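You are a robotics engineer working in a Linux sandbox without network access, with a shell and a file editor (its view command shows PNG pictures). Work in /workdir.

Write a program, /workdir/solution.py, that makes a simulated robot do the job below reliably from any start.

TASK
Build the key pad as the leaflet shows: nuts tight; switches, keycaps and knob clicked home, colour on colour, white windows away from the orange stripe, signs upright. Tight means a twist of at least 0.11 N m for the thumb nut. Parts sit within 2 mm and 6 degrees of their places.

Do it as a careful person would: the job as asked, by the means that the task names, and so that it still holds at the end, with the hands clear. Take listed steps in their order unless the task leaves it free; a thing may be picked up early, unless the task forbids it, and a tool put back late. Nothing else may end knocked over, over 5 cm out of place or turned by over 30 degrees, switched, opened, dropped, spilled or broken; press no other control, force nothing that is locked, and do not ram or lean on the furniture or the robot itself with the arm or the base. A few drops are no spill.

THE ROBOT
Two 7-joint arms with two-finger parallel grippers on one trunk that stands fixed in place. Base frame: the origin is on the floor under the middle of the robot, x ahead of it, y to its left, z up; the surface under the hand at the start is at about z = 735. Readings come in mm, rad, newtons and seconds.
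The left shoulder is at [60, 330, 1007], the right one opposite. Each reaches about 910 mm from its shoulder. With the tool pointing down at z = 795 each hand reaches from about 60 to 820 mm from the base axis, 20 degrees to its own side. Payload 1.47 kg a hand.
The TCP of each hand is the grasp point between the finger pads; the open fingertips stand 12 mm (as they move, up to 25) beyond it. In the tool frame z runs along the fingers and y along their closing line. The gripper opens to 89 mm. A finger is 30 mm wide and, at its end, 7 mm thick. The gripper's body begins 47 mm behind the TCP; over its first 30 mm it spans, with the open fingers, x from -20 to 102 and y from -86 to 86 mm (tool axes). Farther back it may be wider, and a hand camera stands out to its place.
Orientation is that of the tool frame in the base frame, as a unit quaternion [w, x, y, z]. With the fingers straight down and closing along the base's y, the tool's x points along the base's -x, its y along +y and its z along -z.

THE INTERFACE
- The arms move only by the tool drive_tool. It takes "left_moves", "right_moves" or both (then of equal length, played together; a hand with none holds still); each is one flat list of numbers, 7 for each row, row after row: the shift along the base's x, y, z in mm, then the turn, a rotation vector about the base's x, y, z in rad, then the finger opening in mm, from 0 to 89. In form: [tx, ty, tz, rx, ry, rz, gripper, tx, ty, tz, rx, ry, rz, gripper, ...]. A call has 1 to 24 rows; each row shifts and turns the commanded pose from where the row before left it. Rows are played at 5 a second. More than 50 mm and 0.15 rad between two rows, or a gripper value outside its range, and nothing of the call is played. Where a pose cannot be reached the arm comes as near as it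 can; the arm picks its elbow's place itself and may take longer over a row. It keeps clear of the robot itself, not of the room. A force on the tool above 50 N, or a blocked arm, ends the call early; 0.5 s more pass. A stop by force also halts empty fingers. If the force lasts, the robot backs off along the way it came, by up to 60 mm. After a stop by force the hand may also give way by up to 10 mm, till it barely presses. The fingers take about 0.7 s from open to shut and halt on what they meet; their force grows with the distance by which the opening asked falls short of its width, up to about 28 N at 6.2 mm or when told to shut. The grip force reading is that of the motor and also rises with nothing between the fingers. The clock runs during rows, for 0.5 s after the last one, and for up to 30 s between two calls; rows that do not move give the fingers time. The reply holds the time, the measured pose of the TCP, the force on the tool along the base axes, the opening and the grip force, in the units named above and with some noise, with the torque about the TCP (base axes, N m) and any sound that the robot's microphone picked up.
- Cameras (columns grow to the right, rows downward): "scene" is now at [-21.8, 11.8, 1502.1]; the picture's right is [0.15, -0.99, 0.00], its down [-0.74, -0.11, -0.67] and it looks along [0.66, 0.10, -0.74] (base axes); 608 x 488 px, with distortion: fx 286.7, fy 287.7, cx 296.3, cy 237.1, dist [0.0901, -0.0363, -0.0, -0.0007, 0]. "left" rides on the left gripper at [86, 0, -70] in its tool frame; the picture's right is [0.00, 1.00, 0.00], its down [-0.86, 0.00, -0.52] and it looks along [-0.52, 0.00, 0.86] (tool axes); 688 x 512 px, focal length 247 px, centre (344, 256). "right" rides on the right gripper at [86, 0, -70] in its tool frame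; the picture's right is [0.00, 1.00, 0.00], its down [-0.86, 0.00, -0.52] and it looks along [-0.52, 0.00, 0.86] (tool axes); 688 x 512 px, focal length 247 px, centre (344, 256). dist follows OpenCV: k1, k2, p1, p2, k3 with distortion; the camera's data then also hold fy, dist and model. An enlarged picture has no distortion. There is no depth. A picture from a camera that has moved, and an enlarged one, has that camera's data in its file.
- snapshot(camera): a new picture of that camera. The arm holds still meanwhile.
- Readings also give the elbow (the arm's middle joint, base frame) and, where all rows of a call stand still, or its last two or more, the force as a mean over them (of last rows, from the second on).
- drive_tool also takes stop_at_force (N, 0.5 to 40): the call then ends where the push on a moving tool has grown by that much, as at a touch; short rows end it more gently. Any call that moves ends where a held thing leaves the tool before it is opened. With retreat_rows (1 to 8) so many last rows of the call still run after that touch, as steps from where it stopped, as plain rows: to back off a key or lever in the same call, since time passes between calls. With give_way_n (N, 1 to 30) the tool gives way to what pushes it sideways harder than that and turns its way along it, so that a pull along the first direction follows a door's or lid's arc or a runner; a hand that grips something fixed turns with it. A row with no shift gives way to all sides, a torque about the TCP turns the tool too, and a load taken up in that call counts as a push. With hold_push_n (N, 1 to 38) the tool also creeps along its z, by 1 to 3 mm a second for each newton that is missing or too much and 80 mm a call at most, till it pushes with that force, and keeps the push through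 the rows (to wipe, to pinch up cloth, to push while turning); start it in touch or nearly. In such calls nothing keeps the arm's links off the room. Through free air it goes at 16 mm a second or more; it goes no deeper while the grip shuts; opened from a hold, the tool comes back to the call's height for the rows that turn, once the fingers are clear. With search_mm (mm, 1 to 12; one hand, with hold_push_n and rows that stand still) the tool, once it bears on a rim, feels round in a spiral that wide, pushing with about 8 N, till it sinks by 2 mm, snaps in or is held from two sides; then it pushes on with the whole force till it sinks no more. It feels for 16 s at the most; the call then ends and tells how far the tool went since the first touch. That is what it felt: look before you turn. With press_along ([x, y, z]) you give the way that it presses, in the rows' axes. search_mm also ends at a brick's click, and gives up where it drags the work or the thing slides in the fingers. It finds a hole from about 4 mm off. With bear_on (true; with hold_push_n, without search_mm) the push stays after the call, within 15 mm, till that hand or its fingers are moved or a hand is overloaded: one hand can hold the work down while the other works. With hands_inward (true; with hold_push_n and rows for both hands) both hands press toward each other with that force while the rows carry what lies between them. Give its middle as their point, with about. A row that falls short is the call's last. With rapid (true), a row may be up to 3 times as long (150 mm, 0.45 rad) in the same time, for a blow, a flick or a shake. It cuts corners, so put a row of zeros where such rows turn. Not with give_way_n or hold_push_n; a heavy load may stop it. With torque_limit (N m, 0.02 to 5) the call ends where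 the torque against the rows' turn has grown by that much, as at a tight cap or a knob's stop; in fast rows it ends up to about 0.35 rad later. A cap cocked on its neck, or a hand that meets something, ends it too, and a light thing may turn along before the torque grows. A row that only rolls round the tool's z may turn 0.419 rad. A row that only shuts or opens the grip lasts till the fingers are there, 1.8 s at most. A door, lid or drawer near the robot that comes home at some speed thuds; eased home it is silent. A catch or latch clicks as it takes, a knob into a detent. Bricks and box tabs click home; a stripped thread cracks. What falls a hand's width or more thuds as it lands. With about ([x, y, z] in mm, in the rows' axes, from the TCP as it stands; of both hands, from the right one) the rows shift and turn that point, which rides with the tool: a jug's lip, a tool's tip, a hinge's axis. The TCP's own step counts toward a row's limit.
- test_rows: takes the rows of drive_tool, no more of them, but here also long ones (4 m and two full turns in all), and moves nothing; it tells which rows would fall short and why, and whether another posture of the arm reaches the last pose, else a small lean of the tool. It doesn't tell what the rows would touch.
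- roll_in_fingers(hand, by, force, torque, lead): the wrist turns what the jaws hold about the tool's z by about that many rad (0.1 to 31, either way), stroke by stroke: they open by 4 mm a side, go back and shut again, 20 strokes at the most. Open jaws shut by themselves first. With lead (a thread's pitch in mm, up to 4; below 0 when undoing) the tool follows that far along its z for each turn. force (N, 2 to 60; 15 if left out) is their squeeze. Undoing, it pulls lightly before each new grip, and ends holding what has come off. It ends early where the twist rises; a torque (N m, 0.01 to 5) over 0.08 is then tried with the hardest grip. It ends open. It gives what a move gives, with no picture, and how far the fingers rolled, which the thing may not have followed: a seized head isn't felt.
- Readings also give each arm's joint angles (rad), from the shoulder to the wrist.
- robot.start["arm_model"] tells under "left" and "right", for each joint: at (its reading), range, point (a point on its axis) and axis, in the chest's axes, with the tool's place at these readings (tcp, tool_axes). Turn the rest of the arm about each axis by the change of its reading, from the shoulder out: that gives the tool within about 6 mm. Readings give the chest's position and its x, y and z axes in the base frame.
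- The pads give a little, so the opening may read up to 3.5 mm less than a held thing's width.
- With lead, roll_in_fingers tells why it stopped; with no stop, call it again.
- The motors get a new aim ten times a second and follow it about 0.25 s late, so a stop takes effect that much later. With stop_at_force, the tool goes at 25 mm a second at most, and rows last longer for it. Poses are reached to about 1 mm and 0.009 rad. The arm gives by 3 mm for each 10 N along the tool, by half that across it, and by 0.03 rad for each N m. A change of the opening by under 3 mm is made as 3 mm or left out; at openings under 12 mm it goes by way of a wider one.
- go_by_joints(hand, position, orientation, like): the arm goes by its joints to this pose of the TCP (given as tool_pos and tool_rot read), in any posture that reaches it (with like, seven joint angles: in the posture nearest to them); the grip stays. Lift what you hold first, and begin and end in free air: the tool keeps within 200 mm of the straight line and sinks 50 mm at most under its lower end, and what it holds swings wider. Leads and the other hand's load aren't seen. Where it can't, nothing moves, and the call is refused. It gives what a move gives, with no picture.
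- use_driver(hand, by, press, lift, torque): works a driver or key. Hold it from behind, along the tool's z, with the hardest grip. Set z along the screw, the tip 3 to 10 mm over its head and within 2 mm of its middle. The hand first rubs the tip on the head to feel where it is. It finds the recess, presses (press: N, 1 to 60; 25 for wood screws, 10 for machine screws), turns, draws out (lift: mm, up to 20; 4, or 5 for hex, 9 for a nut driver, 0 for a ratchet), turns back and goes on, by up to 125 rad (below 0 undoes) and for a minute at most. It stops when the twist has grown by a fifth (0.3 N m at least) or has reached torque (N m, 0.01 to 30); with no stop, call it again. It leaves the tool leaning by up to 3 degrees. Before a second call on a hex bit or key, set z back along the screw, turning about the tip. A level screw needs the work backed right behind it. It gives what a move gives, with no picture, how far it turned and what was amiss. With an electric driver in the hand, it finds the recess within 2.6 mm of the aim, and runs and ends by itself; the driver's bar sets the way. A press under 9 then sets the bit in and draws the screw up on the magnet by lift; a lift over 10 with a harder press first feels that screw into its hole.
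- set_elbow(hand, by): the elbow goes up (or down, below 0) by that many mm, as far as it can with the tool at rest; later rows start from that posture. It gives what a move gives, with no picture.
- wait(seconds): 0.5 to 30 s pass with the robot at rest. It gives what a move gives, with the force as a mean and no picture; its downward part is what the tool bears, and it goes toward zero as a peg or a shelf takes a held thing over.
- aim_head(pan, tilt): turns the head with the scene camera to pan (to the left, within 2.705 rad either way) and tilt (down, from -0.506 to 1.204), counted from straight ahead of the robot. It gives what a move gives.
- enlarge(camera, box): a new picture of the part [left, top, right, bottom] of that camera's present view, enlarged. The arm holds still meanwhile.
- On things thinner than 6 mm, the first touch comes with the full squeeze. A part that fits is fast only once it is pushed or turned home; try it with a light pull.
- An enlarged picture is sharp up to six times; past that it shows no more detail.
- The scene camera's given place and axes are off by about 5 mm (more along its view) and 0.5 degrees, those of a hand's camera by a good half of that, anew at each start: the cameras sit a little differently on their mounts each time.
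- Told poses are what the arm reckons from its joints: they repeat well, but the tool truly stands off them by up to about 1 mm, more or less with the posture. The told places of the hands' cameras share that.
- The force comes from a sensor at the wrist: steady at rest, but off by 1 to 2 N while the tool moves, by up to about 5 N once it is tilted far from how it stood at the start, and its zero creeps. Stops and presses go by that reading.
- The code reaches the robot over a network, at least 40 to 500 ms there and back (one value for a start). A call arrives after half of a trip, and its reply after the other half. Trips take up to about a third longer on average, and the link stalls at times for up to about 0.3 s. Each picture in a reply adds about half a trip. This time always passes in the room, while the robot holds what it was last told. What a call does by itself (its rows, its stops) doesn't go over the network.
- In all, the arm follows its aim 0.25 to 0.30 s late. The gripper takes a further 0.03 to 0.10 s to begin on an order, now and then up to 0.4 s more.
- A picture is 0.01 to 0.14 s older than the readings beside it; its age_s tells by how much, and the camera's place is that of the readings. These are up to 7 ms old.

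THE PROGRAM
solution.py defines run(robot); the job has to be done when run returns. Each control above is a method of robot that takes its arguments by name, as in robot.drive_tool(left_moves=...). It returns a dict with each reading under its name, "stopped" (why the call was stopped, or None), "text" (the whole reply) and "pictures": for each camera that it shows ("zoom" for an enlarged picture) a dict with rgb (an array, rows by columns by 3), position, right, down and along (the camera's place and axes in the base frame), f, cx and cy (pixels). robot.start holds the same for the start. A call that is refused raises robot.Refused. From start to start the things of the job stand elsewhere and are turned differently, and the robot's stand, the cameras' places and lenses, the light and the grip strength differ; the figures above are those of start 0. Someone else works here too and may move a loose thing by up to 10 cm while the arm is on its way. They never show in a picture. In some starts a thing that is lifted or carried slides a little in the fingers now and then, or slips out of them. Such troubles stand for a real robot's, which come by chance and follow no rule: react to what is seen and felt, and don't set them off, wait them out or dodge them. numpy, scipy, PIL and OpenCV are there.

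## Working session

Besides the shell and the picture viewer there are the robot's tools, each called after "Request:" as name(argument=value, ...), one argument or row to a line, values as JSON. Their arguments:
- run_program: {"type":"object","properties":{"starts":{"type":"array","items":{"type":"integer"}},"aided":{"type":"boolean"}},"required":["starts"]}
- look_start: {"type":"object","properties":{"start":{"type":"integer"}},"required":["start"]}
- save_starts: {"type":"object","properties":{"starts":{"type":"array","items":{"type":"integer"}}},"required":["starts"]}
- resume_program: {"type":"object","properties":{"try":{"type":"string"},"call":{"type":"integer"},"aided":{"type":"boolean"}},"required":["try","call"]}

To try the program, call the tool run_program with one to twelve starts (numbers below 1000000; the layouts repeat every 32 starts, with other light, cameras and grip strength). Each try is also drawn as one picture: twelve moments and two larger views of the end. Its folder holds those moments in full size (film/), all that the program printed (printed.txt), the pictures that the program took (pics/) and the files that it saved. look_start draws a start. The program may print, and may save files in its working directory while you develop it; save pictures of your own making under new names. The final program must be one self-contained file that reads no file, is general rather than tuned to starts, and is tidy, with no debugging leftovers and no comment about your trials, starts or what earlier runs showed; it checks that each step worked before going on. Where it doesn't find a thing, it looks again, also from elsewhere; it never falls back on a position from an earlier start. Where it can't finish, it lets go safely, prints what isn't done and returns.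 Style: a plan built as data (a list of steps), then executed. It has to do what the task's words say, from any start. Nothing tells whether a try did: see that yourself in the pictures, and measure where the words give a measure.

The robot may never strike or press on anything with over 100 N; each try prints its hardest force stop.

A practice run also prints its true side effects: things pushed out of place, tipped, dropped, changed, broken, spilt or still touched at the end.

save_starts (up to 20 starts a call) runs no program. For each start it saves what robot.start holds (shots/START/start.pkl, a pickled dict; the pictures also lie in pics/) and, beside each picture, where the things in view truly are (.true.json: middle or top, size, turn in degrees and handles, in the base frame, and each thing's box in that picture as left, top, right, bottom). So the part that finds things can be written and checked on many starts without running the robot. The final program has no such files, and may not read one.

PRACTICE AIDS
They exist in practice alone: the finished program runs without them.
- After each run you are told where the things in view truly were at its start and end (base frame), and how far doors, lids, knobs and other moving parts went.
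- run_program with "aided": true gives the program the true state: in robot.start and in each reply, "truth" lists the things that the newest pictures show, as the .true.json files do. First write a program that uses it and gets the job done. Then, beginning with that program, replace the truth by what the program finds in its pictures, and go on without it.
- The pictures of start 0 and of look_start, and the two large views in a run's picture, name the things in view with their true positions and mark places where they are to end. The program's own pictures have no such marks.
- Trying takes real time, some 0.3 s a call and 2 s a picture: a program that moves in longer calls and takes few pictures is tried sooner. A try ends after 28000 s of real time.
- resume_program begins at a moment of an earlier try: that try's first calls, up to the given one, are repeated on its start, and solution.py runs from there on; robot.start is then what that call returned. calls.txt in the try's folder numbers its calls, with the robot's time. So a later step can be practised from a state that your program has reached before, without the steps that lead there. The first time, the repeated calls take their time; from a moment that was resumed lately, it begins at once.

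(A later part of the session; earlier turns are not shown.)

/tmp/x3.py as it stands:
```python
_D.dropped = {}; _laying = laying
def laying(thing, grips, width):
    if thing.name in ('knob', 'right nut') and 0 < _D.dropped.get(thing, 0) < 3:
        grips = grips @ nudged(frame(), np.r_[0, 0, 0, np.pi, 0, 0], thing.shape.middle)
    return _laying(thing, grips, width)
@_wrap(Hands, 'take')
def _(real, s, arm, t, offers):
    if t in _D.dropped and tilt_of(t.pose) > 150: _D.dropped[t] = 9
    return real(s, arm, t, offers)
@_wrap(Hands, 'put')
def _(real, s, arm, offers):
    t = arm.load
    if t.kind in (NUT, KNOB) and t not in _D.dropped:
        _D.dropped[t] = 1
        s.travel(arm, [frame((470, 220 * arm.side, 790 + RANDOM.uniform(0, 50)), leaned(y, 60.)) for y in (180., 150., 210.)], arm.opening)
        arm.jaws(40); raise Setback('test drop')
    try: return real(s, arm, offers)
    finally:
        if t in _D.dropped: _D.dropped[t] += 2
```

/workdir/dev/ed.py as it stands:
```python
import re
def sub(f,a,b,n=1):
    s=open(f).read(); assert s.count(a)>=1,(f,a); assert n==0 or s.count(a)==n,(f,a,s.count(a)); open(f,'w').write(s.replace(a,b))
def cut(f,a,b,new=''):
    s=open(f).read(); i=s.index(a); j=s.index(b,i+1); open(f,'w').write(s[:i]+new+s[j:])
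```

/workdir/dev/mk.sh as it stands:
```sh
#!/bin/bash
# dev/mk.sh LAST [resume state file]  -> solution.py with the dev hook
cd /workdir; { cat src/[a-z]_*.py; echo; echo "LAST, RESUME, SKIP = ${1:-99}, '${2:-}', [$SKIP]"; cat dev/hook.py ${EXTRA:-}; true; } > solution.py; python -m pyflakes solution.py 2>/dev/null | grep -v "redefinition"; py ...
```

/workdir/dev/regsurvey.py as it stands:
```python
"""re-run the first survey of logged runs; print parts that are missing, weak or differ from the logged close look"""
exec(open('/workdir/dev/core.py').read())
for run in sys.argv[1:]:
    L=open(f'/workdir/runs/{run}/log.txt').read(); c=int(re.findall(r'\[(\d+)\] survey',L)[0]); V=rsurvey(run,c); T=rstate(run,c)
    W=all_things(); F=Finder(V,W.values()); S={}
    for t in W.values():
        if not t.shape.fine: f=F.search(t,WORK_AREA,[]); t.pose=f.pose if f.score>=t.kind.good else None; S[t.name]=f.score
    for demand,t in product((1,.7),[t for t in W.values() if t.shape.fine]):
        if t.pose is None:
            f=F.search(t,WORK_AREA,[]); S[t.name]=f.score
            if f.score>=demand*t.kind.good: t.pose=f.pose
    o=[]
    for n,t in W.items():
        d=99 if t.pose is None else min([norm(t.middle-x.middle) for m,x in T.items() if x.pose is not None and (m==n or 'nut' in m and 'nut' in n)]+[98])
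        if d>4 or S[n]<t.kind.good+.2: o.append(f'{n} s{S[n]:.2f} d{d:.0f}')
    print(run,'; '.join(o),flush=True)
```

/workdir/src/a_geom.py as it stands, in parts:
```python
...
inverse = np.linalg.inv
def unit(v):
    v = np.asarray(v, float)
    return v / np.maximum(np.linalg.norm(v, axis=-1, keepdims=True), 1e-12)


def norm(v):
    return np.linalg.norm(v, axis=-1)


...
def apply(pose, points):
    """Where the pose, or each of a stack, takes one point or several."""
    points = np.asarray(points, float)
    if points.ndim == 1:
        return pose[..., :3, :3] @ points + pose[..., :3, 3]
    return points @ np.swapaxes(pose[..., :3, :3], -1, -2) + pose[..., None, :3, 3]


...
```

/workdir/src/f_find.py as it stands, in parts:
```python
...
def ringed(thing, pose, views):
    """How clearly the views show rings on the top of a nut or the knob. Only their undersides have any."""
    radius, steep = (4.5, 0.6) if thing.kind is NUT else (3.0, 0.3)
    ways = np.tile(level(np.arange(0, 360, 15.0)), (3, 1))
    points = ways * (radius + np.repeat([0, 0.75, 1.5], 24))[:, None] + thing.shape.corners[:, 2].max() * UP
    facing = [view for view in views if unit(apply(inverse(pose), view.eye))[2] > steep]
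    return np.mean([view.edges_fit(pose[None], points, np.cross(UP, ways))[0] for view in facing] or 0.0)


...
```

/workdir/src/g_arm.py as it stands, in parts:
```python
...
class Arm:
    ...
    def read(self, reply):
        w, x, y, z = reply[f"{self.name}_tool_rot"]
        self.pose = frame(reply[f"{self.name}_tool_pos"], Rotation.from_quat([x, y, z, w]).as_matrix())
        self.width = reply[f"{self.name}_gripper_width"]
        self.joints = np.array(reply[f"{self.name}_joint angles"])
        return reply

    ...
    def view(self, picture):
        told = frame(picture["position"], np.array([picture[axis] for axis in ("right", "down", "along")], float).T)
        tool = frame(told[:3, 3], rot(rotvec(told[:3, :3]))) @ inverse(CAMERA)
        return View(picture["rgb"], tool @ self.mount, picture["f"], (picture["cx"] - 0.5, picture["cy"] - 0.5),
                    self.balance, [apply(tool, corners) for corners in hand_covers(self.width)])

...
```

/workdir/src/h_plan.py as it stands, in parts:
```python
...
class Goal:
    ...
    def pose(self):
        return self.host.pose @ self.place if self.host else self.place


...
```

```bash
cd /workdir && cat src/g_arm.py src/h_plan.py
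```

```text
# ---------------------------------------------------------------- the arms

REST_JOINTS = [-0.25, -0.7, 0.0, 2.6, 0.0, 1.2, -0.8]


class Setback(Exception):
    """A step did not go as planned and has to be taken up again."""


def attitude(yaw, lean=(0, 0, 0)):
    """The axes of a tool that points down at a yaw and is then leaned by a rotation vector."""
    return rot(lean) @ rot_z(yaw) @ DOWN


def lean_of(tool):
    return swing(-UP, tool[..., :3, 2])


class Arm:
    def __init__(self, robot, name):
        self.robot, self.name, self.side = robot, name, 1 if name == "left" else -1
        self.shoulder = np.add(robot.start["chest position"], [60, 330 * self.side, 0])
        self.rest = frame((330, 400 * self.side, 980), attitude(150 * self.side))
        self.mount, self.balance = CAMERA, None
        self.load, self.grip = None, None   # what it holds, and that thing's pose in the tool's frame
        self.read(robot.start)
        self.opening = min(OPEN, self.width)

    def read(self, reply):
        w, x, y, z = reply[f"{self.name}_tool_rot"]
        self.pose = frame(reply[f"{self.name}_tool_pos"], Rotation.from_quat([x, y, z, w]).as_matrix())
        self.width = reply[f"{self.name}_gripper_width"]
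        self.joints = np.array(reply[f"{self.name}_joint angles"])
        return reply

    def roll(self, tool):
        """How far, in degrees, the wrist is rolled from the middle of its range in this pose."""
        upright = rot(-lean_of(tool)) @ tool[..., :3, :3]
        return wrap(heading(upright[..., 0]) - heading(tool[..., :3, 3] - self.shoulder))

    def strain(self, tool):
        """Above 1 where a pose lies at the end of the arm's reach or of the wrist's roll."""
        way = tool[..., :3, 3] - 247 * tool[..., :3, 2] - self.shoulder
        stretch = np.hypot(dot(way, tool[..., :3, 2]), norm(np.cross(way, tool[..., :3, 2])) - 76)
        return np.maximum((np.abs(stretch - 420) - 80) / 140, (np.abs(self.roll(tool)) - 100) / 55)

    def track(self, goals, shift=45.0, sweep=8.0):
        """The poses on the way through the goals, with the wrist rolling the way round that it can."""
        poses, roll = [self.pose], self.roll(self.pose)
        if abs(roll) > 120:     # near the end of the range, only the joints tell which end it is
            twist = self.joints[6] + self.joints[4] * np.cos(self.joints[5])
            roll += 360 * np.round((self.side * np.degrees(twist) - roll) / 360)
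        for goal in goals:
            ends = np.array([poses[-1], goal])
            rolls = np.array([roll, self.roll(goal)])
            if turn_between(*ends) < 20:
                rolls[1] = roll + wrap(rolls[1] - roll)
            yaws, leans = heading(ends[:, :3, 3] - self.shoulder) + rolls + 180, lean_of(ends)
            count = max(norm(goal[:3, 3] - ends[0, :3, 3]) / shift,
                        (np.ptp(yaws) + np.degrees(norm(leans[1] - leans[0]))) / sweep, 1)
            mix = np.linspace([1, 0], [0, 1], int(np.ceil(count)) + 1)[1:]
            poses += list(frame(mix @ ends[:, :3, 3], attitude(mix @ yaws, mix @ leans)))
            roll = rolls[1]
        return np.array(poses)

    def rows(self, poses, opening):
        turns = rotvec(poses[1:, :3, :3] @ np.swapaxes(poses[:-1, :3, :3], 1, 2))
        return np.c_[np.diff(poses[:, :3, 3], axis=0), turns, np.full(len(turns), opening)]

    def reaches(self, goals):
        """Whether the robot says that it can go through these poses."""
        rows = self.rows(self.track(goals, 2000, 50), self.opening)
        try:
            return "every row is in reach" in self.robot.test_rows(**{f"{self.name}_moves": rows.ravel().tolist()})
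        except self.robot.Refused:
            return False

    def play(self, rows, **options):
        for k in range(0, len(rows), 24):
            moves = {f"{self.name}_moves": np.ravel(rows[k:k + 24]).tolist()}
            reply = self.read(self.robot.drive_tool(**moves, **options))
            if reply["stopped"]:
                break
        return reply

    def move(self, *goals, opening=None, shift=45.0, sweep=8.0, **options):
        """Goes through the poses, and comes to rest at the last."""
        self.opening = self.opening if opening is None else float(np.clip(opening, 0, OPEN))
        poses = self.track(goals, shift, sweep)
        return self.play(self.rows(np.concatenate([poses, poses[-1:]]), self.opening), **options)

    def go(self, *goals, **options):
        """The same, where nothing is meant to stop the hand."""
        reply = self.move(*goals, **options)
        if reply["stopped"]:
            raise Setback(f"the {self.name} hand was stopped: {reply['stopped']}")
        if norm(self.pose[:3, 3] - goals[-1][:3, 3]) > 6 or turn_between(self.pose, goals[-1]) > 4:
            raise Setback(f"the {self.name} hand fell short")

    def jaws(self, opening):
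        self.opening = float(np.clip(opening, 0, OPEN))
        return self.play([[0.0] * 6 + [self.opening]])

    def resting(self):
        return norm(self.pose[:3, 3] - self.rest[:3, 3]) < 10

    def wound_up(self):
        """Whether the empty arm has crept round, move by move, so far that this costs it some of its reach."""
        return abs(self.joints[2]) > 1.2 and not self.load

    def unwind(self):
        position, orientation = self.rest[:3, 3].tolist(), np.roll(Rotation.from_matrix(self.rest[:3, :3]).as_quat(), 1).tolist()
        with suppress(self.robot.Refused):
            self.read(self.robot.go_by_joints(hand=self.name, position=position, orientation=orientation, like=REST_JOINTS))

    def holding(self):
        return self.width > self.opening + 1.5

    def enlarge(self, corner, zoom):
        size = np.array([688, 512]) / zoom
        corner = np.clip(corner, 0, [688, 512] - size)
        return self.robot.enlarge(camera=self.name, box=np.r_[corner, corner + size].tolist())["pictures"]["zoom"]

    def view(self, picture):
        told = frame(picture["position"], np.array([picture[axis] for axis in ("right", "down", "along")], float).T)
        tool = frame(told[:3, 3], rot(rotvec(told[:3, :3]))) @ inverse(CAMERA)
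        return View(picture["rgb"], tool @ self.mount, picture["f"], (picture["cx"] - 0.5, picture["cy"] - 0.5),
                    self.balance, [apply(tool, corners) for corners in hand_covers(self.width)])

    def look(self, point, span):
        """A view of about span mm around a point."""
        x, y, z = apply(inverse(self.pose @ CAMERA), point)
        zoom = float(np.clip(512 * z / (LENS * span), 1.05, 6))
        view = self.view(self.enlarge(np.array([x, y]) / z * LENS + np.array([344, 256]) * (1 - 1 / zoom), zoom))
        self.pose = view.pose @ inverse(self.mount)
        return view

    def overlook(self):
        """All that the camera sees past the hand, as one picture of four enlarged ones."""
        tiles = [[self.enlarge((left, top), 32 / 14) for left in (43, 344)] for top in (0, 224)]
        return dict(tiles[0][0], rgb=np.vstack([np.hstack([tile["rgb"] for tile in row]) for row in tiles]))

    def calibrate(self, pictures):
        """Finds from the open fingers how the camera sits on its mount, and from the table its colour cast."""
        views = [View(p["rgb"], CAMERA, p["f"], (p["cx"] - 0.5, p["cy"] - 0.5)) for p in pictures]
        fingers, support = max((refine(finger_outline(), frame((0, y, 0)), views, (8, 6, 4, 2.5, 1.5, 1, 0.6, 0.5),
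                                       (3, 3, 3, 0.15, 0.15, 0.15), slip=1e-3) for y in (-3, 0, 3)), key=lambda fit: fit[1])
        if support > 0.5:
            self.mount = inverse(fingers) @ CAMERA
        self.balance = colour_balance([self.view(picture) for picture in pictures])


# ---------------------------------------------------------------- room for the hand

class Relief:
    """The height of the things above each spot of the table."""
    CORNER, PITCH, SIZE = np.array([200.0, -650.0]), 0.5, np.array([1900, 3000])

    def __init__(self, things):
        heights = np.full(self.SIZE, TABLE, np.float32)
        solids = [solid for thing in things if thing.pose is not None for solid in thing.placed().solids if not solid[3]]
        for corners, planes, _, _ in solids:
            (x0, x1), (y0, y1) = self.cells(np.array([corners.min(0), corners.max(0)]))
            spots = np.moveaxis(np.mgrid[x0:x1 + 1, y0:y1 + 1], 0, -1) * self.PITCH + self.CORNER
            enter, leave = pierce(planes, np.pad(spots, [(0, 0), (0, 0), (0, 1)]), UP)
            patch = heights[x0:x1 + 1, y0:y1 + 1]
            patch[:] = np.maximum(patch, np.where(enter < leave, leave, 0))
        self.grown = {0: heights}

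    def cells(self, points):
        cell = np.clip(np.rint((points[..., :2] - self.CORNER) / self.PITCH), 0, self.SIZE - 1).astype(int)
        return cell[..., 0], cell[..., 1]

    def above(self, points, margin):
        """How high the points are above everything within a margin around them."""
        if margin not in self.grown:
            size = 2 * round(margin / self.PITCH) + 1
            self.grown[margin] = cv2.dilate(self.grown[0], cv2.getStructuringElement(cv2.MORPH_ELLIPSE, (size, size)))
        return points[..., 2] - self.grown[margin][self.cells(points)]

    def room(self, tool, width, margin):
        """How far the hand could sink from this pose, or these, with a margin around its fingers."""
        fingers, rest = hand_points(round(width))
        return min(self.above(apply(tool, fingers), margin).min(), self.above(apply(tool, rest), 6).min() - 4)

    def rested(self, thing):
        """The thing's pose, moved onto the table or a tray's floor if it seems to be a little above or below it."""
        lowest = apply(thing.pose, thing.shape.corners)[:, 2].min()
        gap = self.above(np.r_[thing.middle[:2], lowest], 0)
        return shifted(thing.pose, -gap * UP * (gap < 2.5 and lowest - gap < TABLE + TRAY_FLOOR + 1))

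    def open_spots(self):
        """Spots on the near part of the table, each with how far it is from anything."""
        free = cv2.distanceTransform((self.grown[0][::4, ::4] <= TABLE).astype(np.uint8), cv2.DIST_L2, 5) * 4 * self.PITCH
        spots = raised(np.array(list(product(range(400, 561, 20), range(-330, 481, 30)))), TABLE)
        return spots, free[tuple(cell // 4 for cell in self.cells(spots))]


def skin(box, pitch):
    lines = [np.linspace(low, high, int(np.ceil((high - low) / pitch)) + 1) for low, high in box.T]
    points = np.array(list(product(*lines)))
    points = points[np.any((points == box[0]) | (points == box[1]), axis=1)]
    return np.vstack([points, points * [1, -1, 1]])


@cache
def hand_points(width):
    """Points on the fingers' ends, and sparser ones on the rest of the hand."""
    boxes = hand_boxes(width)
    return np.vstack([skin(boxes[0], 2.6), skin(boxes[1], 4)]), np.vstack([skin(box, 12) for box in boxes[2:]])


def hand_corners(width):
    boxes = hand_boxes(width)
    boxes[2:] += [[-5], [5]]
    return np.vstack([skin(box, 999) for box in boxes])


def routes(arm, relief, goal, opening):
    """Lists of poses that bring the hand and its load to a goal clear of everything, the shortest first."""
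    def at(pose, height, x=np.inf):
        return frame(np.clip(pose[:3, 3], [0, -np.inf, height], [x, np.inf, np.inf]), pose[:3, :3])

    def clearance(poses):
        load = relief.above(apply(poses @ arm.grip, arm.load.shape.points), 6).min() if arm.load else np.inf
        return min(load, *(relief.room(poses, width, 6) for width in {opening, arm.opening}))

    ends = np.array([arm.pose, goal])
    least, most = min(clearance(ends) - 1, 12), max(arm.strain(ends).max() + 0.02, 1)
    ways = [[goal]] + [[at(arm.pose, height), at(goal, height), goal] for height in (830, 870, 930)]
    ways += [[at(arm.pose, 850), at(arm.pose, height, 450), at(goal, height, 450), at(goal, 850), goal] for height in (900, 1000)]
    for way in ways:
        poses = arm.track(way, 12, 4)
        if arm.strain(poses).max() <= most and clearance(poses) >= least:
            yield way


# ---------------------------------------------------------------- choosing where to put a thing

LEANS = np.arange(-30, 61, 5.0)
YAWS = np.arange(0, 360, 15.0)
# A switch cannot stand on its peg: from the tilt at which it is let go, the tilt at which it is likely to end.
SWITCH_SETTLES = {0: 80, 25: 50, 33: 35, 40: 38, 44: 80, 51: 70, 53: 55, 56: 75, 110: 110, 140: 115, 150: 170, 180: 180}


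@dataclass
class Goal:
    """A place for a thing, or a stack of places to choose from: on the host that takes it, or on the table."""
    place: np.ndarray
    seat: Seat
    host: Thing = None
    worth: float = 0.0
    rise: float = 0.0       # how high above it the thing is let go

    @property
    def pose(self):
        return self.host.pose @ self.place if self.host else self.place


def leaned(yaw, lean):
    """The axes of a tool that is leaned about its closing line, camera up."""
    return rot_z(yaw) @ DOWN @ turn((0, 1, 0), lean)


def headroom(grips, width, seat):
    """For parts held with these grips: how high the fingers keep each above a seat, and how the hand leans there.

    A part that is held far from its middle, or only just, cannot be aimed well enough, and gets no height that would do.
    """
    tools = inverse(grips)
    lowest = (tools[:, 2, :3] @ hand_corners(width).T).min(1) + tools[:, 2, 3]
    central = norm(apply(tools, [0, 0, tip(width)])[:, :2]) < 48
    return np.where(central & (lowest < seat.firm), np.maximum(seat.floor + 0.7 - lowest, 0), 99), angle(tools[:, :3, 2], -UP)


def laying(thing, grips, width):
    """For each grip and each of the LEANS: what laying the thing on the table like that is worth, and its drop."""
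    ups = leaned(0.0, LEANS)[:, 2]
    local = ups @ grips[:, :3, :3]
    corners = np.vstack([thing.shape.corners[np.argmin(thing.shape.corners @ way)] for way in ASPECTS[::20]])
    lowest = np.min([local @ corner for corner in np.unique(corners, axis=0)], axis=0) + grips[:, :3, 3] @ ups.T
    drop = np.maximum(lowest - (ups @ hand_corners(width).T).min(1) + 0.8, 0)
    tilt = np.degrees(np.arccos(np.clip(local[..., 2], -1, 1)))
    tilt = np.interp(tilt, *zip(*SWITCH_SETTLES.items())) if thing.kind is SWITCH else tilt
    return np.where(drop <= ON_TABLE.drop, 40 - 0.4 * tilt - 1.5 * drop - 0.05 * np.abs(LEANS), -99), drop


def seatings(arm, relief, grip, width, offer, slack=0):
    """Those places of an offer where the hand has room with this grip, the easiest first."""
    (rise,), (lean,) = headroom(grip[None], width, offer.seat)
    if rise <= offer.seat.drop + slack and lean <= offer.seat.lean + 5 * slack:
        tools = shifted(offer.pose @ inverse(grip), rise * UP)
        strain = arm.strain(tools)
        for k in np.argsort(np.maximum(strain, 0.5) + np.abs(arm.roll(tools) - arm.roll(arm.pose)) / 500)[:30]:
            if strain[k] < 1 + 0.05 * slack and all(relief.room(tools[k], w, 0 if slack else 1) > 0.3 - 2 * slack
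                                                    for w in (width, width + 5)):
                yield Goal(offer.place[k], offer.seat, offer.host, rise=rise)


def layings(arm, relief, width, wish):
    """Places on the open table for the thing in the hand, from which it is easy to take up again."""
    def places(lean, drop, spot):
        poses = frame(axes=leaned(YAWS, lean)) @ arm.grip
        shift = spot - apply(poses, shape.middle)
        shift[:, 2] = TABLE + drop - apply(poses[0], shape.corners)[:, 2].min()
        poses = shifted(poses, shift)
        tools = poses @ inverse(arm.grip)
        again = frame(spot, leaned(heading(poses[:, :3, 2]), min(tilt_of(poses[0]), 50)))
        strain = np.maximum(arm.strain(tools), arm.strain(again) if tilt_of(poses[0]) > 15 else 0)
        easiest = np.argsort(np.maximum(strain, 0.4) + np.abs(arm.roll(tools) - arm.roll(arm.pose)) / 500)[:6:2]
        return [poses[j] for j in easiest if arm.strain(tools[j]) < 1 and relief.room(shifted(tools[j], 5 * UP), width + 6, 6) > 0]

    shape = arm.load.shape
    (worths,), (drops,) = laying(arm.load, arm.grip[None], width)
    spots, free = relief.open_spots()
    spots = spots[np.argsort(norm(spots[:, :2] - wish) + 20 * np.maximum(shape.radius + 50 - free, 0))[:24:3]]
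    for k in np.argsort(drops / 100 - worths)[:8]:
        yield from islice((Goal(pose, ON_TABLE) for spot in spots for pose in places(LEANS[k], drops[k], spot)), 6)


# ---------------------------------------------------------------- choosing a grasp

def grasps(thing, hold, count):
    """Random ways to close on a hold: the tool's poses, the widths between the pads, and what speaks against each."""
    def either(values, chance):
        return values * (RANDOM.uniform(size=count) < chance)

    steps = {0: 72, 1: 2, 4: 4}[thing.kind.symmetry]
    piece = thing.pose[:3, :3] @ rot_z(RANDOM.integers(steps, size=count) * 360 / steps)
    slide = RANDOM.uniform(-1, 1, count) * hold.slide
    centres = apply(thing.pose, np.outer(slide, [1, 0, 0]) + hold.centre)
    normal = piece[:, :, hold.across] * RANDOM.choice([-1, 1], (count, 1))
    yaw = heading(normal) - 90 + either(RANDOM.normal(0, 28 if thing.shape.fine else 10, count), 0.3)
    cant = (90 - angle(normal, UP)) * (1 - either(RANDOM.uniform(size=count), 0.5)) + either(RANDOM.normal(0, 9, count), 0.25)
    lean = either(RANDOM.choice(LEANS, count), 0.75)
    axes = rot_z(yaw) @ turn((1, 0, 0), cant) @ leaned(0.0, lean)
    askew = angle(axes[:, :, 1], normal)
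    widths = np.abs((axes[:, None, :, 1] @ piece)[:, 0]) @ hold.size
    if thing.kind.symmetry == 0:
        widths = np.minimum(widths, max(hold.size) + 2)
    least, wished, most = hold.bite
    uneven = np.abs((normal[:, None] @ axes)[:, 0]) * hold.size[hold.across] / 2
    depth = RANDOM.uniform(least, most, count) + uneven[:, 2]
    aside = either(RANDOM.uniform(-13, 13, count), 0.85)
    local = np.c_[aside, np.zeros(count), tip(hold.size[hold.across]) - depth]
    bite = np.minimum(depth - uneven[:, 2], FINGER_HALF - 1 - np.abs(aside))
    cost = (hold.cost + 3 * np.maximum(wished - bite, 0) + 0.7 * askew + 0.15 * np.abs(aside) + 0.1 * np.abs(slide)
            + 0.06 * np.abs(lean) + 0.4 * np.maximum(lean - 45, 0) + 0.2 * np.abs(cant))
    keep = (bite >= least) & (np.abs(cant) < 35) & (askew < 52) & (widths < OPEN - 5)
    return frame(centres - (axes @ local[..., None])[..., 0], axes)[keep], widths[keep], cost[keep]


def way_in(tool):
    """The direction nearest to straight up in which the open fingers slide off what stands between them."""
    return unit(UP - tool[2, 1] * tool[:3, 1])


def gripped(thing, hold, tool):
    """The thing's pose in the tool's frame once the pads have squared and centred it."""
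    grip = inverse(tool) @ thing.pose
    across = grip[1, :3] * (UP if hold.across == 2 else 1 - UP)
    if thing.kind.symmetry:
        across *= np.abs(across) == np.abs(across).max()
    squaring = swing(grip[:3, :3] @ across, np.array([0, 1, 0]))
    return nudged(grip, np.r_[0, -apply(grip, hold.centre)[1], 0, squaring], hold.centre)


@dataclass
class Grasp:
    tool: np.ndarray
    hold: Hold
    opening: float
    worth: float

    @property
    def width(self):
        return self.hold.size[self.hold.across]


def ranked_grasps(thing, arm, relief, offers):
    """Grasps for which the hand has room, best first: those that serve an offer, or else lay the thing out better."""
    options = []
    for hold in 3 * thing.kind.holds[:1] + thing.kind.holds:
        tools, widths, cost = grasps(thing, hold, 15000)
        width, strain = hold.size[hold.across], arm.strain(tools)
        tight = RANDOM.uniform(size=len(tools)) < 0.5
        openings = np.minimum(widths + np.where(tight, 5.5, 10 if thing.shape.fine else 14), OPEN)
        tips = np.array(list(product(np.linspace(-1, 1, 5) * FINGER_HALF, (-1, 1), (0, 1))))
        tips = np.stack(np.broadcast_arrays(tips[:, 0], tips[:, 1] * (openings[:, None] / 2 + 7 * tips[:, 2]),
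                                            tip(openings)[:, None]), axis=-1)
        keep = (strain < 1) & (relief.above(apply(tools, tips), 1).min(1) > 0.7)
        tools, widths, openings, tight = tools[keep], widths[keep], openings[keep], tight[keep]
        cost = cost[keep] + 20 * np.maximum(strain[keep] - 0.6, 0) + 8 * tight + 0.01 * np.abs(arm.roll(tools) - arm.roll(arm.pose))
        grips = inverse(tools) @ thing.pose
        goals = [(laying(thing, grips, width)[0].max(1), None)]
        for offer in offers:
            rise, lean = headroom(grips, width, offer.seat)
            worths = offer.worth - 2.5 * rise - 8 * lean / offer.seat.lean
            goals.append((np.where((rise <= offer.seat.drop) & (lean <= offer.seat.lean), worths, -99), offer))
        for worths, offer in goals:
            options += [(Grasp(tools[k], hold, openings[k], worths[k] - cost[k]), 1 if tight[k] else 2, offer)
                        for k in np.argsort(cost - worths)[:2500] if worths[k] > -99]
    for grasp, margin, offer in sorted(options, key=lambda option: -option[0].worth):
        tool, grip = grasp.tool, inverse(grasp.tool) @ thing.pose
        if (all(relief.room(tool, width, margin) > 0.7 for width in (grasp.opening, grasp.width))
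                and relief.room(shifted(tool, np.outer([8, 20, 35], way_in(tool))), grasp.opening, margin) > 0.7
                and (offer is None or any(seatings(arm, relief, grip, grasp.width, offer)))):
            yield grasp


def pushes(thing, arm, relief):
    """Ways to push a part toward open ground with the shut fingers, the surest first: where they start, and the stroke."""
    corners, ways, own = apply(thing.pose, thing.shape.corners), level(YAWS), Relief([thing])
    paths = raised(corners[:, :2], corners[:, 2].min() + 3) + np.multiply.outer([6, 12, 20], ways)[:, :, None]
    free = sum((relief.above(paths, margin) > 0).mean((0, 2)) for margin in (0, 6, 12))
    options = []
    for k, lean in zip(RANDOM.integers(len(ways), size=12000), RANDOM.choice(LEANS, 12000)):
        spot = RANDOM.choice(corners) - 8 * ways[k] + RANDOM.uniform(-6, 6, 3)
        tool = frame(spot, leaned(RANDOM.uniform(0, 360), lean)) @ frame((FINGER_HALF * np.sign(lean), 0, -tip(0)))
        path = shifted(tool, np.outer(np.arange(0, 21, 4), ways[k]))
        if own.room(tool, 0, 1) > 1 and (bite := -own.room(path[2], 0, 0)) > 1.5 and relief.room(path, 0, 1) > 1:
            if arm.strain(path).max() < 0.95:
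                options.append((free[k] + min(bite, 8) / 12 - abs(lean) / 200, tool, 20 * ways[k]))
    return [option[1:] for option in sorted(options, key=lambda option: -option[0])]


# ---------------------------------------------------------------- choosing a place to look from

def viewpoints(arm, relief, point, distance, before):
    """Poses from which the camera sees a point, best first; before holds the ways from which it was seen already."""
    sights = ASPECTS[ASPECTS[:, 2] > 0.78]
    sights = sights[relief.above(point + sights[:, None] * np.arange(22, distance, 4)[:, None], 1).min(1) > 0]
    outward = np.cross(unit((point - arm.shoulder) * [1, 1, 0]), UP)
    yaws = heading(arm.pose[:3, 1]) - 90 + np.arange(0, 360, 30)
    axes = np.concatenate([attitude(yaws, outward * np.radians(lean)) for lean in (0, 22)])
    sights, axes = np.repeat(sights, len(axes), axis=0), np.tile(axes, (len(sights), 1, 1))
    tools = frame(point + distance * sights - axes @ CAMERA[:3, 3], axes)
    x, y, z = apply(inverse(tools @ CAMERA), point).T
    worth = (RANDOM.normal(0, 0.1, len(tools)) - turn_between(tools, arm.pose) / 90 - norm(tools[:, :3, 3] - arm.pose[:3, 3]) / 500
             - np.abs(angle(sights, UP) - 26) / 20 - np.hypot(x, y + 0.25 * z) / np.abs(z) - np.maximum(arm.strain(tools), 0.6))
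    for sight in before:
        worth += np.minimum(angle(sights, sight), 50) / 10
    keep = (np.abs(x) < 0.85 * z) & (y > -0.65 * z) & (y < 0) & (arm.strain(tools) < 0.95)
    return (tool for tool in tools[keep][np.argsort(-worth[keep])] if relief.room(tool, arm.opening, 6) > 15)
```

```bash
cd /workdir && python - <<'E'
exec(open('dev/ed.py').read())
sub('src/f_find.py','''    """How clearly the views show rings on the top of a nut or the knob. Only their undersides have any."""''','''    """How clearly close views show rings on the top of a nut or the knob. Only their undersides have any."""''')
sub('src/f_find.py','''    facing = [view for view in views if unit(apply(inverse(pose), view.eye))[2] > steep]
''','''    facing = [view for view in views if unit(apply(inverse(pose), view.eye))[2] > steep and norm(view.eye - pose[:3, 3]) < 280]
''')
E
export OMP_NUM_THREADS=1; (python dev/regsurvey.py 026_start17 026_start19 023_start16 > /tmp/o1 2>&1 &  python dev/regsurvey.py 026_start20 026_start38 023_start22 > /tmp/o2 2>&1; wait); cat /tmp/o1 /tmp/o2
```

```text
026_start17 
026_start19 red switch s0.65 d1
023_start16 knob s0.56 d4
026_start20 
026_start38 blue switch s0.87 d0
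023_start22 
```

```bash
cd /workdir && mkdir -p bak/027 && cp src/*.py bak/027/ && SKIP="5,6,7,8,9,10,11,12,13,14,15,16,17,18" EXTRA=/tmp/x3.py dev/mk.sh 99; cp /tmp/x3.py dev/x3.py; wc solution.py; tail -60 dev/hook.py
```

```text
  2012  13167 105817 solution.py
def _(real, s, thing, views, screens, *a):
    old = thing.pose; _D.sups = []
    try: real(s, thing, views, screens, *a)
    finally:
        if len(views) == 1 or thing is s.base or thing.pose is old: log(f'    refit {thing.name} e{_D.sups}', 'NO' if thing.pose is old else thing.pose[:3, 3] - old[:3, 3], f'dyaw {yaw_of(thing.pose) - yaw_of(old):.1f} z {thing.pose[2, 3]:.1f}')
        if len(views) == 1 or thing.pose is old: _ov('host', views[0], thing.shape, thing.pose, 0, f'{_D.support:.2f}')
@_wrap(Finder, 'settle')
def _(real, s, *a, **k):
    f = real(s, *a, **k); pass
    if len(a) > 3: _D.first = f
    return f
@_wrap(Finder, 'fit')
def _(real, s, *a):
    _D.best = real(s, *a); return _D.best
@_wrap(Hands, 'in_hand')
def _(real, s, arm, view):
    old = arm.grip; g = real(s, arm, view); t = arm.load; m = t.shape.middle
    log(f'    in hand w{arm.width} e{_D.first.support:.2f} s{_D.first.score:.2f}/{_D.best.score:.2f}', 'known' if _D.first.turn_known else 'turn?', 'SLID' if arm.grip is not old else 'PRIOR' if g is old else '', apply(g, m) - apply(old, m), np.degrees(rotvec(g[:3, :3] @ old[:3, :3].T)))
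    _ov('hand', view, t.shape, view.pose @ inverse(arm.mount) @ g, 22 if t.shape.fine else 0, f'{_D.first.score:.2f}')
    return g
@_wrap(Hands, 'line_up')
def _(real, s, arm, goal, aim):
    g = real(s, arm, goal, aim); _D.grip = g; log('  lined up', (inverse(goal.pose) @ arm.pose @ g)[:3, 3], f'rise {goal.rise:.1f}'); return g
@_wrap(Hands, 'lower')
def _(real, s, arm, goal):
    _D.grip = arm.grip; real(s, arm, goal)
    log('  lowered on', goal.host.name if goal.host else 'table ' + _ps(goal.pose), (inverse(goal.pose) @ arm.pose @ _D.grip)[:3, 3])
@_wrap(Builder, 'attend')
def _(real, s, thing):
    pickle.dump(dict(call=_D.call, step=_D.step, things={n: (t.pose, t.turn_known) for n, t in s.things.items()}, arms=[(a.mount, a.balance) for a in s.arms], trust=s.trust), open(f'state/{_D.call}.pkl', 'wb'))
    log(f'-- state (cpu {time.process_time() - _D.cpu:.0f} real {time.time() - _D.t0:.0f})', *(a.joints for a in s.arms))
    return real(s, thing)
@_wrap(Hands, 'coax')
def _(real, s, arm, thing):
    log('  nudge', thing.name, _ps(thing.pose)); log('  pushed' if real(s, arm, thing) else '  no push')
@_wrap(Arm, 'unwind')
def _(real, s):
    j = s.joints; real(s); log('  UNWIND', s.name, j, '->', s.joints)
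def run(robot):
    os.makedirs('ov', exist_ok=True); os.makedirs('state', exist_ok=True); robot = _Robot(robot); first = 0
    if RESUME:
        S = pickle.load(open(RESUME, 'rb')); _D.call = S['call']; robot.start = dict(robot.start, **robot.wait(seconds=.5))
    b = Builder(robot)
    if RESUME:
        first, b.outdated = S['step'], False
        for a, (m, bal) in zip(b.arms, S['arms']): a.mount, a.balance = m, bal
        for _a, n in PLAN:
            if n not in S['things'] and n in b.things: t = b.things.pop(n); b.base.shape.add(t.shape, t.place).done()
        for n, (p, k) in S['things'].items(): b.things[n].pose, b.things[n].turn_known = p, k
    try:
        for _D.step in range(first, min(LAST, len(PLAN))):
            if _D.step in SKIP: continue
            log('==== STEP', _D.step, PLAN[_D.step][1])
            if not b.carry_out(*PLAN[_D.step]): log('FAILED at', PLAN[_D.step][1]); break
        else: log('ALL DONE')
        b.finish()
    except Exception: log(traceback.format_exc()); _print('CRASH', traceback.format_exc()[-150:])
    finally:
        pickle.dump(_D.looks, open('looks.pkl', 'wb')); pickle.dump(_D.truth, open('truth.pkl', 'wb'))
        _print(f'end at {_D.t:.0f}s step {_D.step} cpu {time.process_time() - _D.cpu:.0f} real {time.time() - _D.t0:.0f}')
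```

Request:
run_program(
  starts=[17,19,20,34,38,21],
  aided=true,
)

```text
start 17: the program ran to its end; ended at 1335 s after 826 calls; force stops 0; side effects: none; picture: runs/027_start17/film.png
truly, at the start (base frame, mm): key pad base middle [715.0, 100.0, 752.0], turned -102.0 degrees; circuit board middle [848.0, 312.0, 762.0], turned -102.0 degrees; switch plate middle [760.0, -151.0, 753.0], turned -102.0 degrees; thumb nut middle [708.0, -73.0, 745.0], turned -102.0 degrees; thumb nut middle [680.0, -141.0, 745.0], turned 160.0 degrees; red key switch middle [798.0, 369.0, 748.0], turned 113.0 degrees; red keycap middle [584.0, -188.0, 745.0], turned 73.0 degrees; orange key switch middle [780.0, 286.0, 747.0], turned -94.0 degrees; orange keycap middle [548.0, -153.0, 741.0], turned -18.0 degrees; yellow key switch middle [667.0, 394.0, 742.0], turned 167.0 degrees; yellow keycap middle [615.0, -72.0, 745.0], turned -102.0 degrees; green key switch middle [777.0, 443.0, 743.0], turned -99.0 degrees; green keycap middle [650.0, -110.0, 745.0], turned -58.0 degrees; blue key switch middle [669.0, 287.0, 747.0], turned -19.0 degrees; blue keycap middle [665.0, -59.0, 745.0], turned -102.0 degrees; purple key switch middle [739.0, 273.0, 754.0], turned -102.0 degrees
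truly, at the end (base frame, mm): key pad base middle [420.0, -1.0, 752.0], turned -90.0 degrees; circuit board middle [420.0, 0.0, 766.0], turned -90.0 degrees; switch plate middle [420.0, 0.0, 759.0], turned -90.0 degrees; thumb nut middle [708.0, -73.0, 745.0], turned -102.0 degrees; thumb nut middle [470.0, -177.0, 741.0], turned 100.0 degrees; red key switch middle [798.0, 369.0, 748.0], turned 113.0 degrees; red keycap middle [584.0, -188.0, 745.0], turned 73.0 degrees; orange key switch middle [780.0, 286.0, 747.0], turned -94.0 degrees; orange keycap middle [548.0, -153.0, 741.0], turned -18.0 degrees; yellow key switch middle [667.0, 394.0, 742.0], turned 167.0 degrees; yellow keycap middle [615.0, -72.0, 745.0], turned -102.0 degrees; green keycap middle [650.0, -110.0, 745.0], turned -58.0 degrees; blue key switch middle [669.0, 287.0, 747.0], turned -19.0 degrees; blue keycap middle [665.0, -59.0, 745.0], turned -102.0 degrees; purple key switch middle [739.0, 273.0, 754.0], turned -102.0 degrees; purple keycap middle [620.0, -152.0, 745.0], turned 130.0 degrees
end at 1335s step 3 cpu 247 real 2699

start 19: the program ran to its end; ended at 1905 s after 1077 calls; force stops 0; side effects: none; picture: runs/027_start19/film.png
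truly, at the start (base frame, mm): key pad base middle [708.0, 168.0, 752.0], turned -102.0 degrees; circuit board middle [842.0, 380.0, 762.0], turned -103.0 degrees; switch plate middle [754.0, -84.0, 753.0], turned -102.0 degrees; thumb nut middle [702.0, -6.0, 745.0], turned -102.0 degrees; thumb nut middle [681.0, -150.0, 745.0], turned 61.0 degrees; red key switch middle [784.0, 443.0, 746.0], turned -44.0 degrees; red keycap middle [649.0, -38.0, 745.0], turned -102.0 degrees; orange key switch middle [916.0, 367.0, 742.0], turned -117.0 degrees; orange keycap middle [539.0, -108.0, 741.0], turned 172.0 degrees; yellow key switch middle [782.0, 351.0, 748.0], turned 175.0 degrees; yellow keycap middle [616.0, 25.0, 745.0], turned -118.0 degrees; green key switch middle [671.0, 382.0, 747.0], turned -127.0 degrees; green keycap middle [640.0, -83.0, 745.0], turned -102.0 degrees; blue key switch middle [778.0, 532.0, 742.0], turned -125.0 degrees; blue keycap middle [683.0, 54.0, 741.0], turned -109.0 degrees; purple key switch middle [669.0, 520.0, 743.0], turned 23.0 degrees
truly, at the end (base frame, mm): key pad base middle [420.0, 1.0, 752.0], turned -90.0 degrees; circuit board middle [420.0, 1.0, 766.0], turned -90.0 degrees; switch plate middle [420.0, 0.0, 759.0], turned -90.0 degrees; thumb nut middle [702.0, -6.0, 745.0], turned -102.0 degrees; thumb nut middle [474.0, -197.0, 741.0], turned -124.0 degrees; red keycap middle [649.0, -38.0, 745.0], turned -102.0 degrees; orange key switch middle [916.0, 367.0, 742.0], turned -117.0 degrees; orange keycap middle [539.0, -108.0, 741.0], turned 172.0 degrees; yellow key switch middle [782.0, 351.0, 748.0], turned 175.0 degrees; yellow keycap middle [616.0, 25.0, 745.0], turned -118.0 degrees; green key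 switch middle [671.0, 383.0, 747.0], turned -127.0 degrees; green keycap middle [640.0, -83.0, 745.0], turned -102.0 degrees; blue key switch middle [778.0, 532.0, 742.0], turned -125.0 degrees; blue keycap middle [683.0, 54.0, 741.0], turned -109.0 degrees; purple key switch middle [669.0, 520.0, 743.0], turned 23.0 degrees; purple keycap middle [591.0, -72.0, 745.0], turned 40.0 degrees
end at 1905s step 3 cpu 411 real 4029

start 20: the program ran to its end; ended at 2051 s after 1233 calls; force stops 0; side effects: none; picture: runs/027_start20/film.png
truly, at the start (base frame, mm): key pad base middle [603.0, 160.0, 752.0], turned -85.0 degrees; circuit board middle [665.0, 403.0, 762.0], turned -85.0 degrees; switch plate middle [716.0, -55.0, 753.0], turned -83.0 degrees; thumb nut middle [641.0, 0.0, 745.0], turned -83.0 degrees; thumb nut middle [647.0, -49.0, 745.0], turned -83.0 degrees; red key switch middle [594.0, 455.0, 748.0], turned 66.0 degrees; red keycap middle [602.0, -47.0, 745.0], turned -83.0 degrees; orange key switch middle [615.0, 409.0, 748.0], turned 166.0 degrees; orange keycap middle [550.0, -140.0, 745.0], turned 44.0 degrees; yellow key switch middle [516.0, 481.0, 747.0], turned 3.0 degrees; yellow keycap middle [585.0, 17.0, 745.0], turned 129.0 degrees; green key switch middle [725.0, 400.0, 756.0], turned -4.0 degrees; green keycap middle [624.0, -86.0, 745.0], turned 80.0 degrees; blue key switch middle [507.0, 313.0, 747.0], turned 88.0 degrees; blue keycap middle [549.0, 1.0, 745.0], turned 1.0 degrees; purple key switch middle [574.0, 333.0, 754.0], turned -85.0 degrees
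truly, at the end (base frame, mm): key pad base middle [400.0, -2.0, 752.0], turned -90.0 degrees; circuit board middle [401.0, -2.0, 766.0], turned -90.0 degrees; switch plate middle [401.0, -2.0, 759.0], turned -90.0 degrees; thumb nut middle [461.0, -198.0, 741.0], turned 44.0 degrees; thumb nut middle [400.0, 72.0, 767.0], turned -91.0 degrees; red key switch middle [594.0, 455.0, 748.0], turned 66.0 degrees; red keycap middle [602.0, -47.0, 745.0], turned -83.0 degrees; orange key switch middle [615.0, 409.0, 748.0], turned 166.0 degrees; orange keycap middle [550.0, -140.0, 745.0], turned 44.0 degrees; yellow key switch middle [516.0, 481.0, 747.0], turned 3.0 degrees; yellow keycap middle [585.0, 17.0, 745.0], turned 129.0 degrees; green key switch middle [725.0, 400.0, 756.0], turned -4.0 degrees; green keycap middle [624.0, -86.0, 745.0], turned 80.0 degrees; blue key switch middle [507.0, 313.0, 747.0], turned 88.0 degrees; blue keycap middle [549.0, 1.0, 745.0], turned 1.0 degrees; purple key switch middle [574.0, 333.0, 754.0], turned -85.0 degrees
end at 2051s step 4 cpu 349 real 4720

start 34: the program ran to its end; ended at 2097 s after 1223 calls; force stops 0; side effects: none; picture: runs/027_start34/film.png
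truly, at the start (base frame, mm): key pad base middle [723.0, 152.0, 752.0], turned -94.0 degrees; circuit board middle [824.0, 382.0, 762.0], turned -94.0 degrees; switch plate middle [803.0, -89.0, 753.0], turned -94.0 degrees; thumb nut middle [740.0, -2.0, 745.0], turned -177.0 degrees; thumb nut middle [686.0, -35.0, 745.0], turned 150.0 degrees; red key switch middle [762.0, 445.0, 746.0], turned -85.0 degrees; red keycap middle [601.0, -86.0, 741.0], turned -88.0 degrees; orange key switch middle [575.0, 410.0, 743.0], turned 176.0 degrees; orange keycap middle [642.0, -124.0, 745.0], turned -94.0 degrees; yellow key switch middle [582.0, 498.0, 742.0], turned -11.0 degrees; yellow keycap middle [648.0, -32.0, 745.0], turned -94.0 degrees; green key switch middle [681.0, 484.0, 748.0], turned -171.0 degrees; green keycap middle [689.0, -104.0, 745.0], turned -94.0 degrees; blue key switch middle [654.0, 360.0, 747.0], turned -115.0 degrees; blue keycap middle [648.0, 7.0, 745.0], turned 37.0 degrees; purple key switch middle [905.0, 407.0, 743.0], turned 124.0 degrees
truly, at the end (base frame, mm): 
end at 2097s step 4 cpu 336 real 4664

start 38: the program ran to its end; ended at 1283 s after 611 calls; force stops 0; side effects: none; picture: runs/027_start38/film.png
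truly, at the start (base frame, mm): key pad base middle [694.0, 148.0, 752.0], turned -96.0 degrees; circuit board middle [653.0, 503.0, 755.0], turned -6.0 degrees; switch plate middle [759.0, -95.0, 753.0], turned -95.0 degrees; thumb nut middle [698.0, -25.0, 745.0], turned -95.0 degrees; thumb nut middle [681.0, -114.0, 745.0], turned -64.0 degrees; red key switch middle [891.0, 384.0, 742.0], turned 142.0 degrees; red keycap middle [649.0, -64.0, 745.0], turned -95.0 degrees; orange key switch middle [748.0, 513.0, 742.0], turned 18.0 degrees; orange keycap middle [581.0, -166.0, 745.0], turned -7.0 degrees; yellow key switch middle [629.0, 404.0, 756.0], turned -41.0 degrees; yellow keycap middle [609.0, -2.0, 745.0], turned -134.0 degrees; green key switch middle [834.0, 447.0, 748.0], turned 109.0 degrees; green keycap middle [646.0, -110.0, 745.0], turned -95.0 degrees; blue key switch middle [636.0, 297.0, 747.0], turned -31.0 degrees; blue keycap middle [653.0, -18.0, 745.0], turned -95.0 degrees; purple key switch middle [780.0, 440.0, 748.0], turned 141.0 degrees
truly, at the end (base frame, mm): key pad base middle [421.0, 0.0, 752.0], turned -90.0 degrees; circuit board middle [422.0, -1.0, 766.0], turned -90.0 degrees; switch plate middle [421.0, 1.0, 759.0], turned -90.0 degrees; thumb nut middle [421.0, -74.0, 767.0], turned 153.0 degrees; thumb nut middle [421.0, 74.0, 767.0], turned -168.0 degrees; red key switch middle [891.0, 384.0, 742.0], turned 142.0 degrees; red keycap middle [649.0, -64.0, 745.0], turned -95.0 degrees; orange key switch middle [748.0, 513.0, 742.0], turned 18.0 degrees; orange keycap middle [581.0, -166.0, 745.0], turned -7.0 degrees; yellow key switch middle [629.0, 404.0, 756.0], turned -41.0 degrees; yellow keycap middle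 [609.0, -2.0, 745.0], turned -134.0 degrees; green keycap middle [646.0, -110.0, 745.0], turned -95.0 degrees; blue key switch middle [636.0, 297.0, 747.0], turned -31.0 degrees; blue keycap middle [653.0, -18.0, 745.0], turned -95.0 degrees; purple key switch middle [780.0, 440.0, 748.0], turned 141.0 degrees; purple keycap middle [602.0, -83.0, 745.0], turned -95.0 degrees
end at 1282s step 19 cpu 195 real 3228

start 21: the program ran to its end; ended at 1955 s after 1202 calls; force stops 0; side effects: none; picture: runs/027_start21/film.png
truly, at the start (base frame, mm): key pad base middle [602.0, 153.0, 752.0], turned -93.0 degrees; circuit board middle [698.0, 384.0, 762.0], turned -93.0 degrees; switch plate middle [689.0, -86.0, 753.0], turned -93.0 degrees; thumb nut middle [637.0, -5.0, 745.0], turned -180.0 degrees; thumb nut middle [532.0, 1.0, 745.0], turned 10.0 degrees; red key switch middle [779.0, 431.0, 743.0], turned 160.0 degrees; red keycap middle [578.0, -58.0, 745.0], turned -93.0 degrees; orange key switch middle [644.0, 432.0, 748.0], turned 157.0 degrees; orange keycap middle [595.0, -174.0, 745.0], turned 96.0 degrees; yellow key switch middle [563.0, 349.0, 755.0], turned -102.0 degrees; yellow keycap middle [533.0, -33.0, 745.0], turned -93.0 degrees; green key switch middle [535.0, 446.0, 747.0], turned -2.0 degrees; green keycap middle [576.0, -104.0, 745.0], turned -93.0 degrees; blue key switch middle [532.0, 413.0, 747.0], turned -168.0 degrees; blue keycap middle [578.0, 10.0, 745.0], turned 78.0 degrees; purple key switch middle [551.0, 505.0, 742.0], turned -97.0 degrees
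truly, at the end (base frame, mm): 
end at 1955s step 4 cpu 320 real 4467
```

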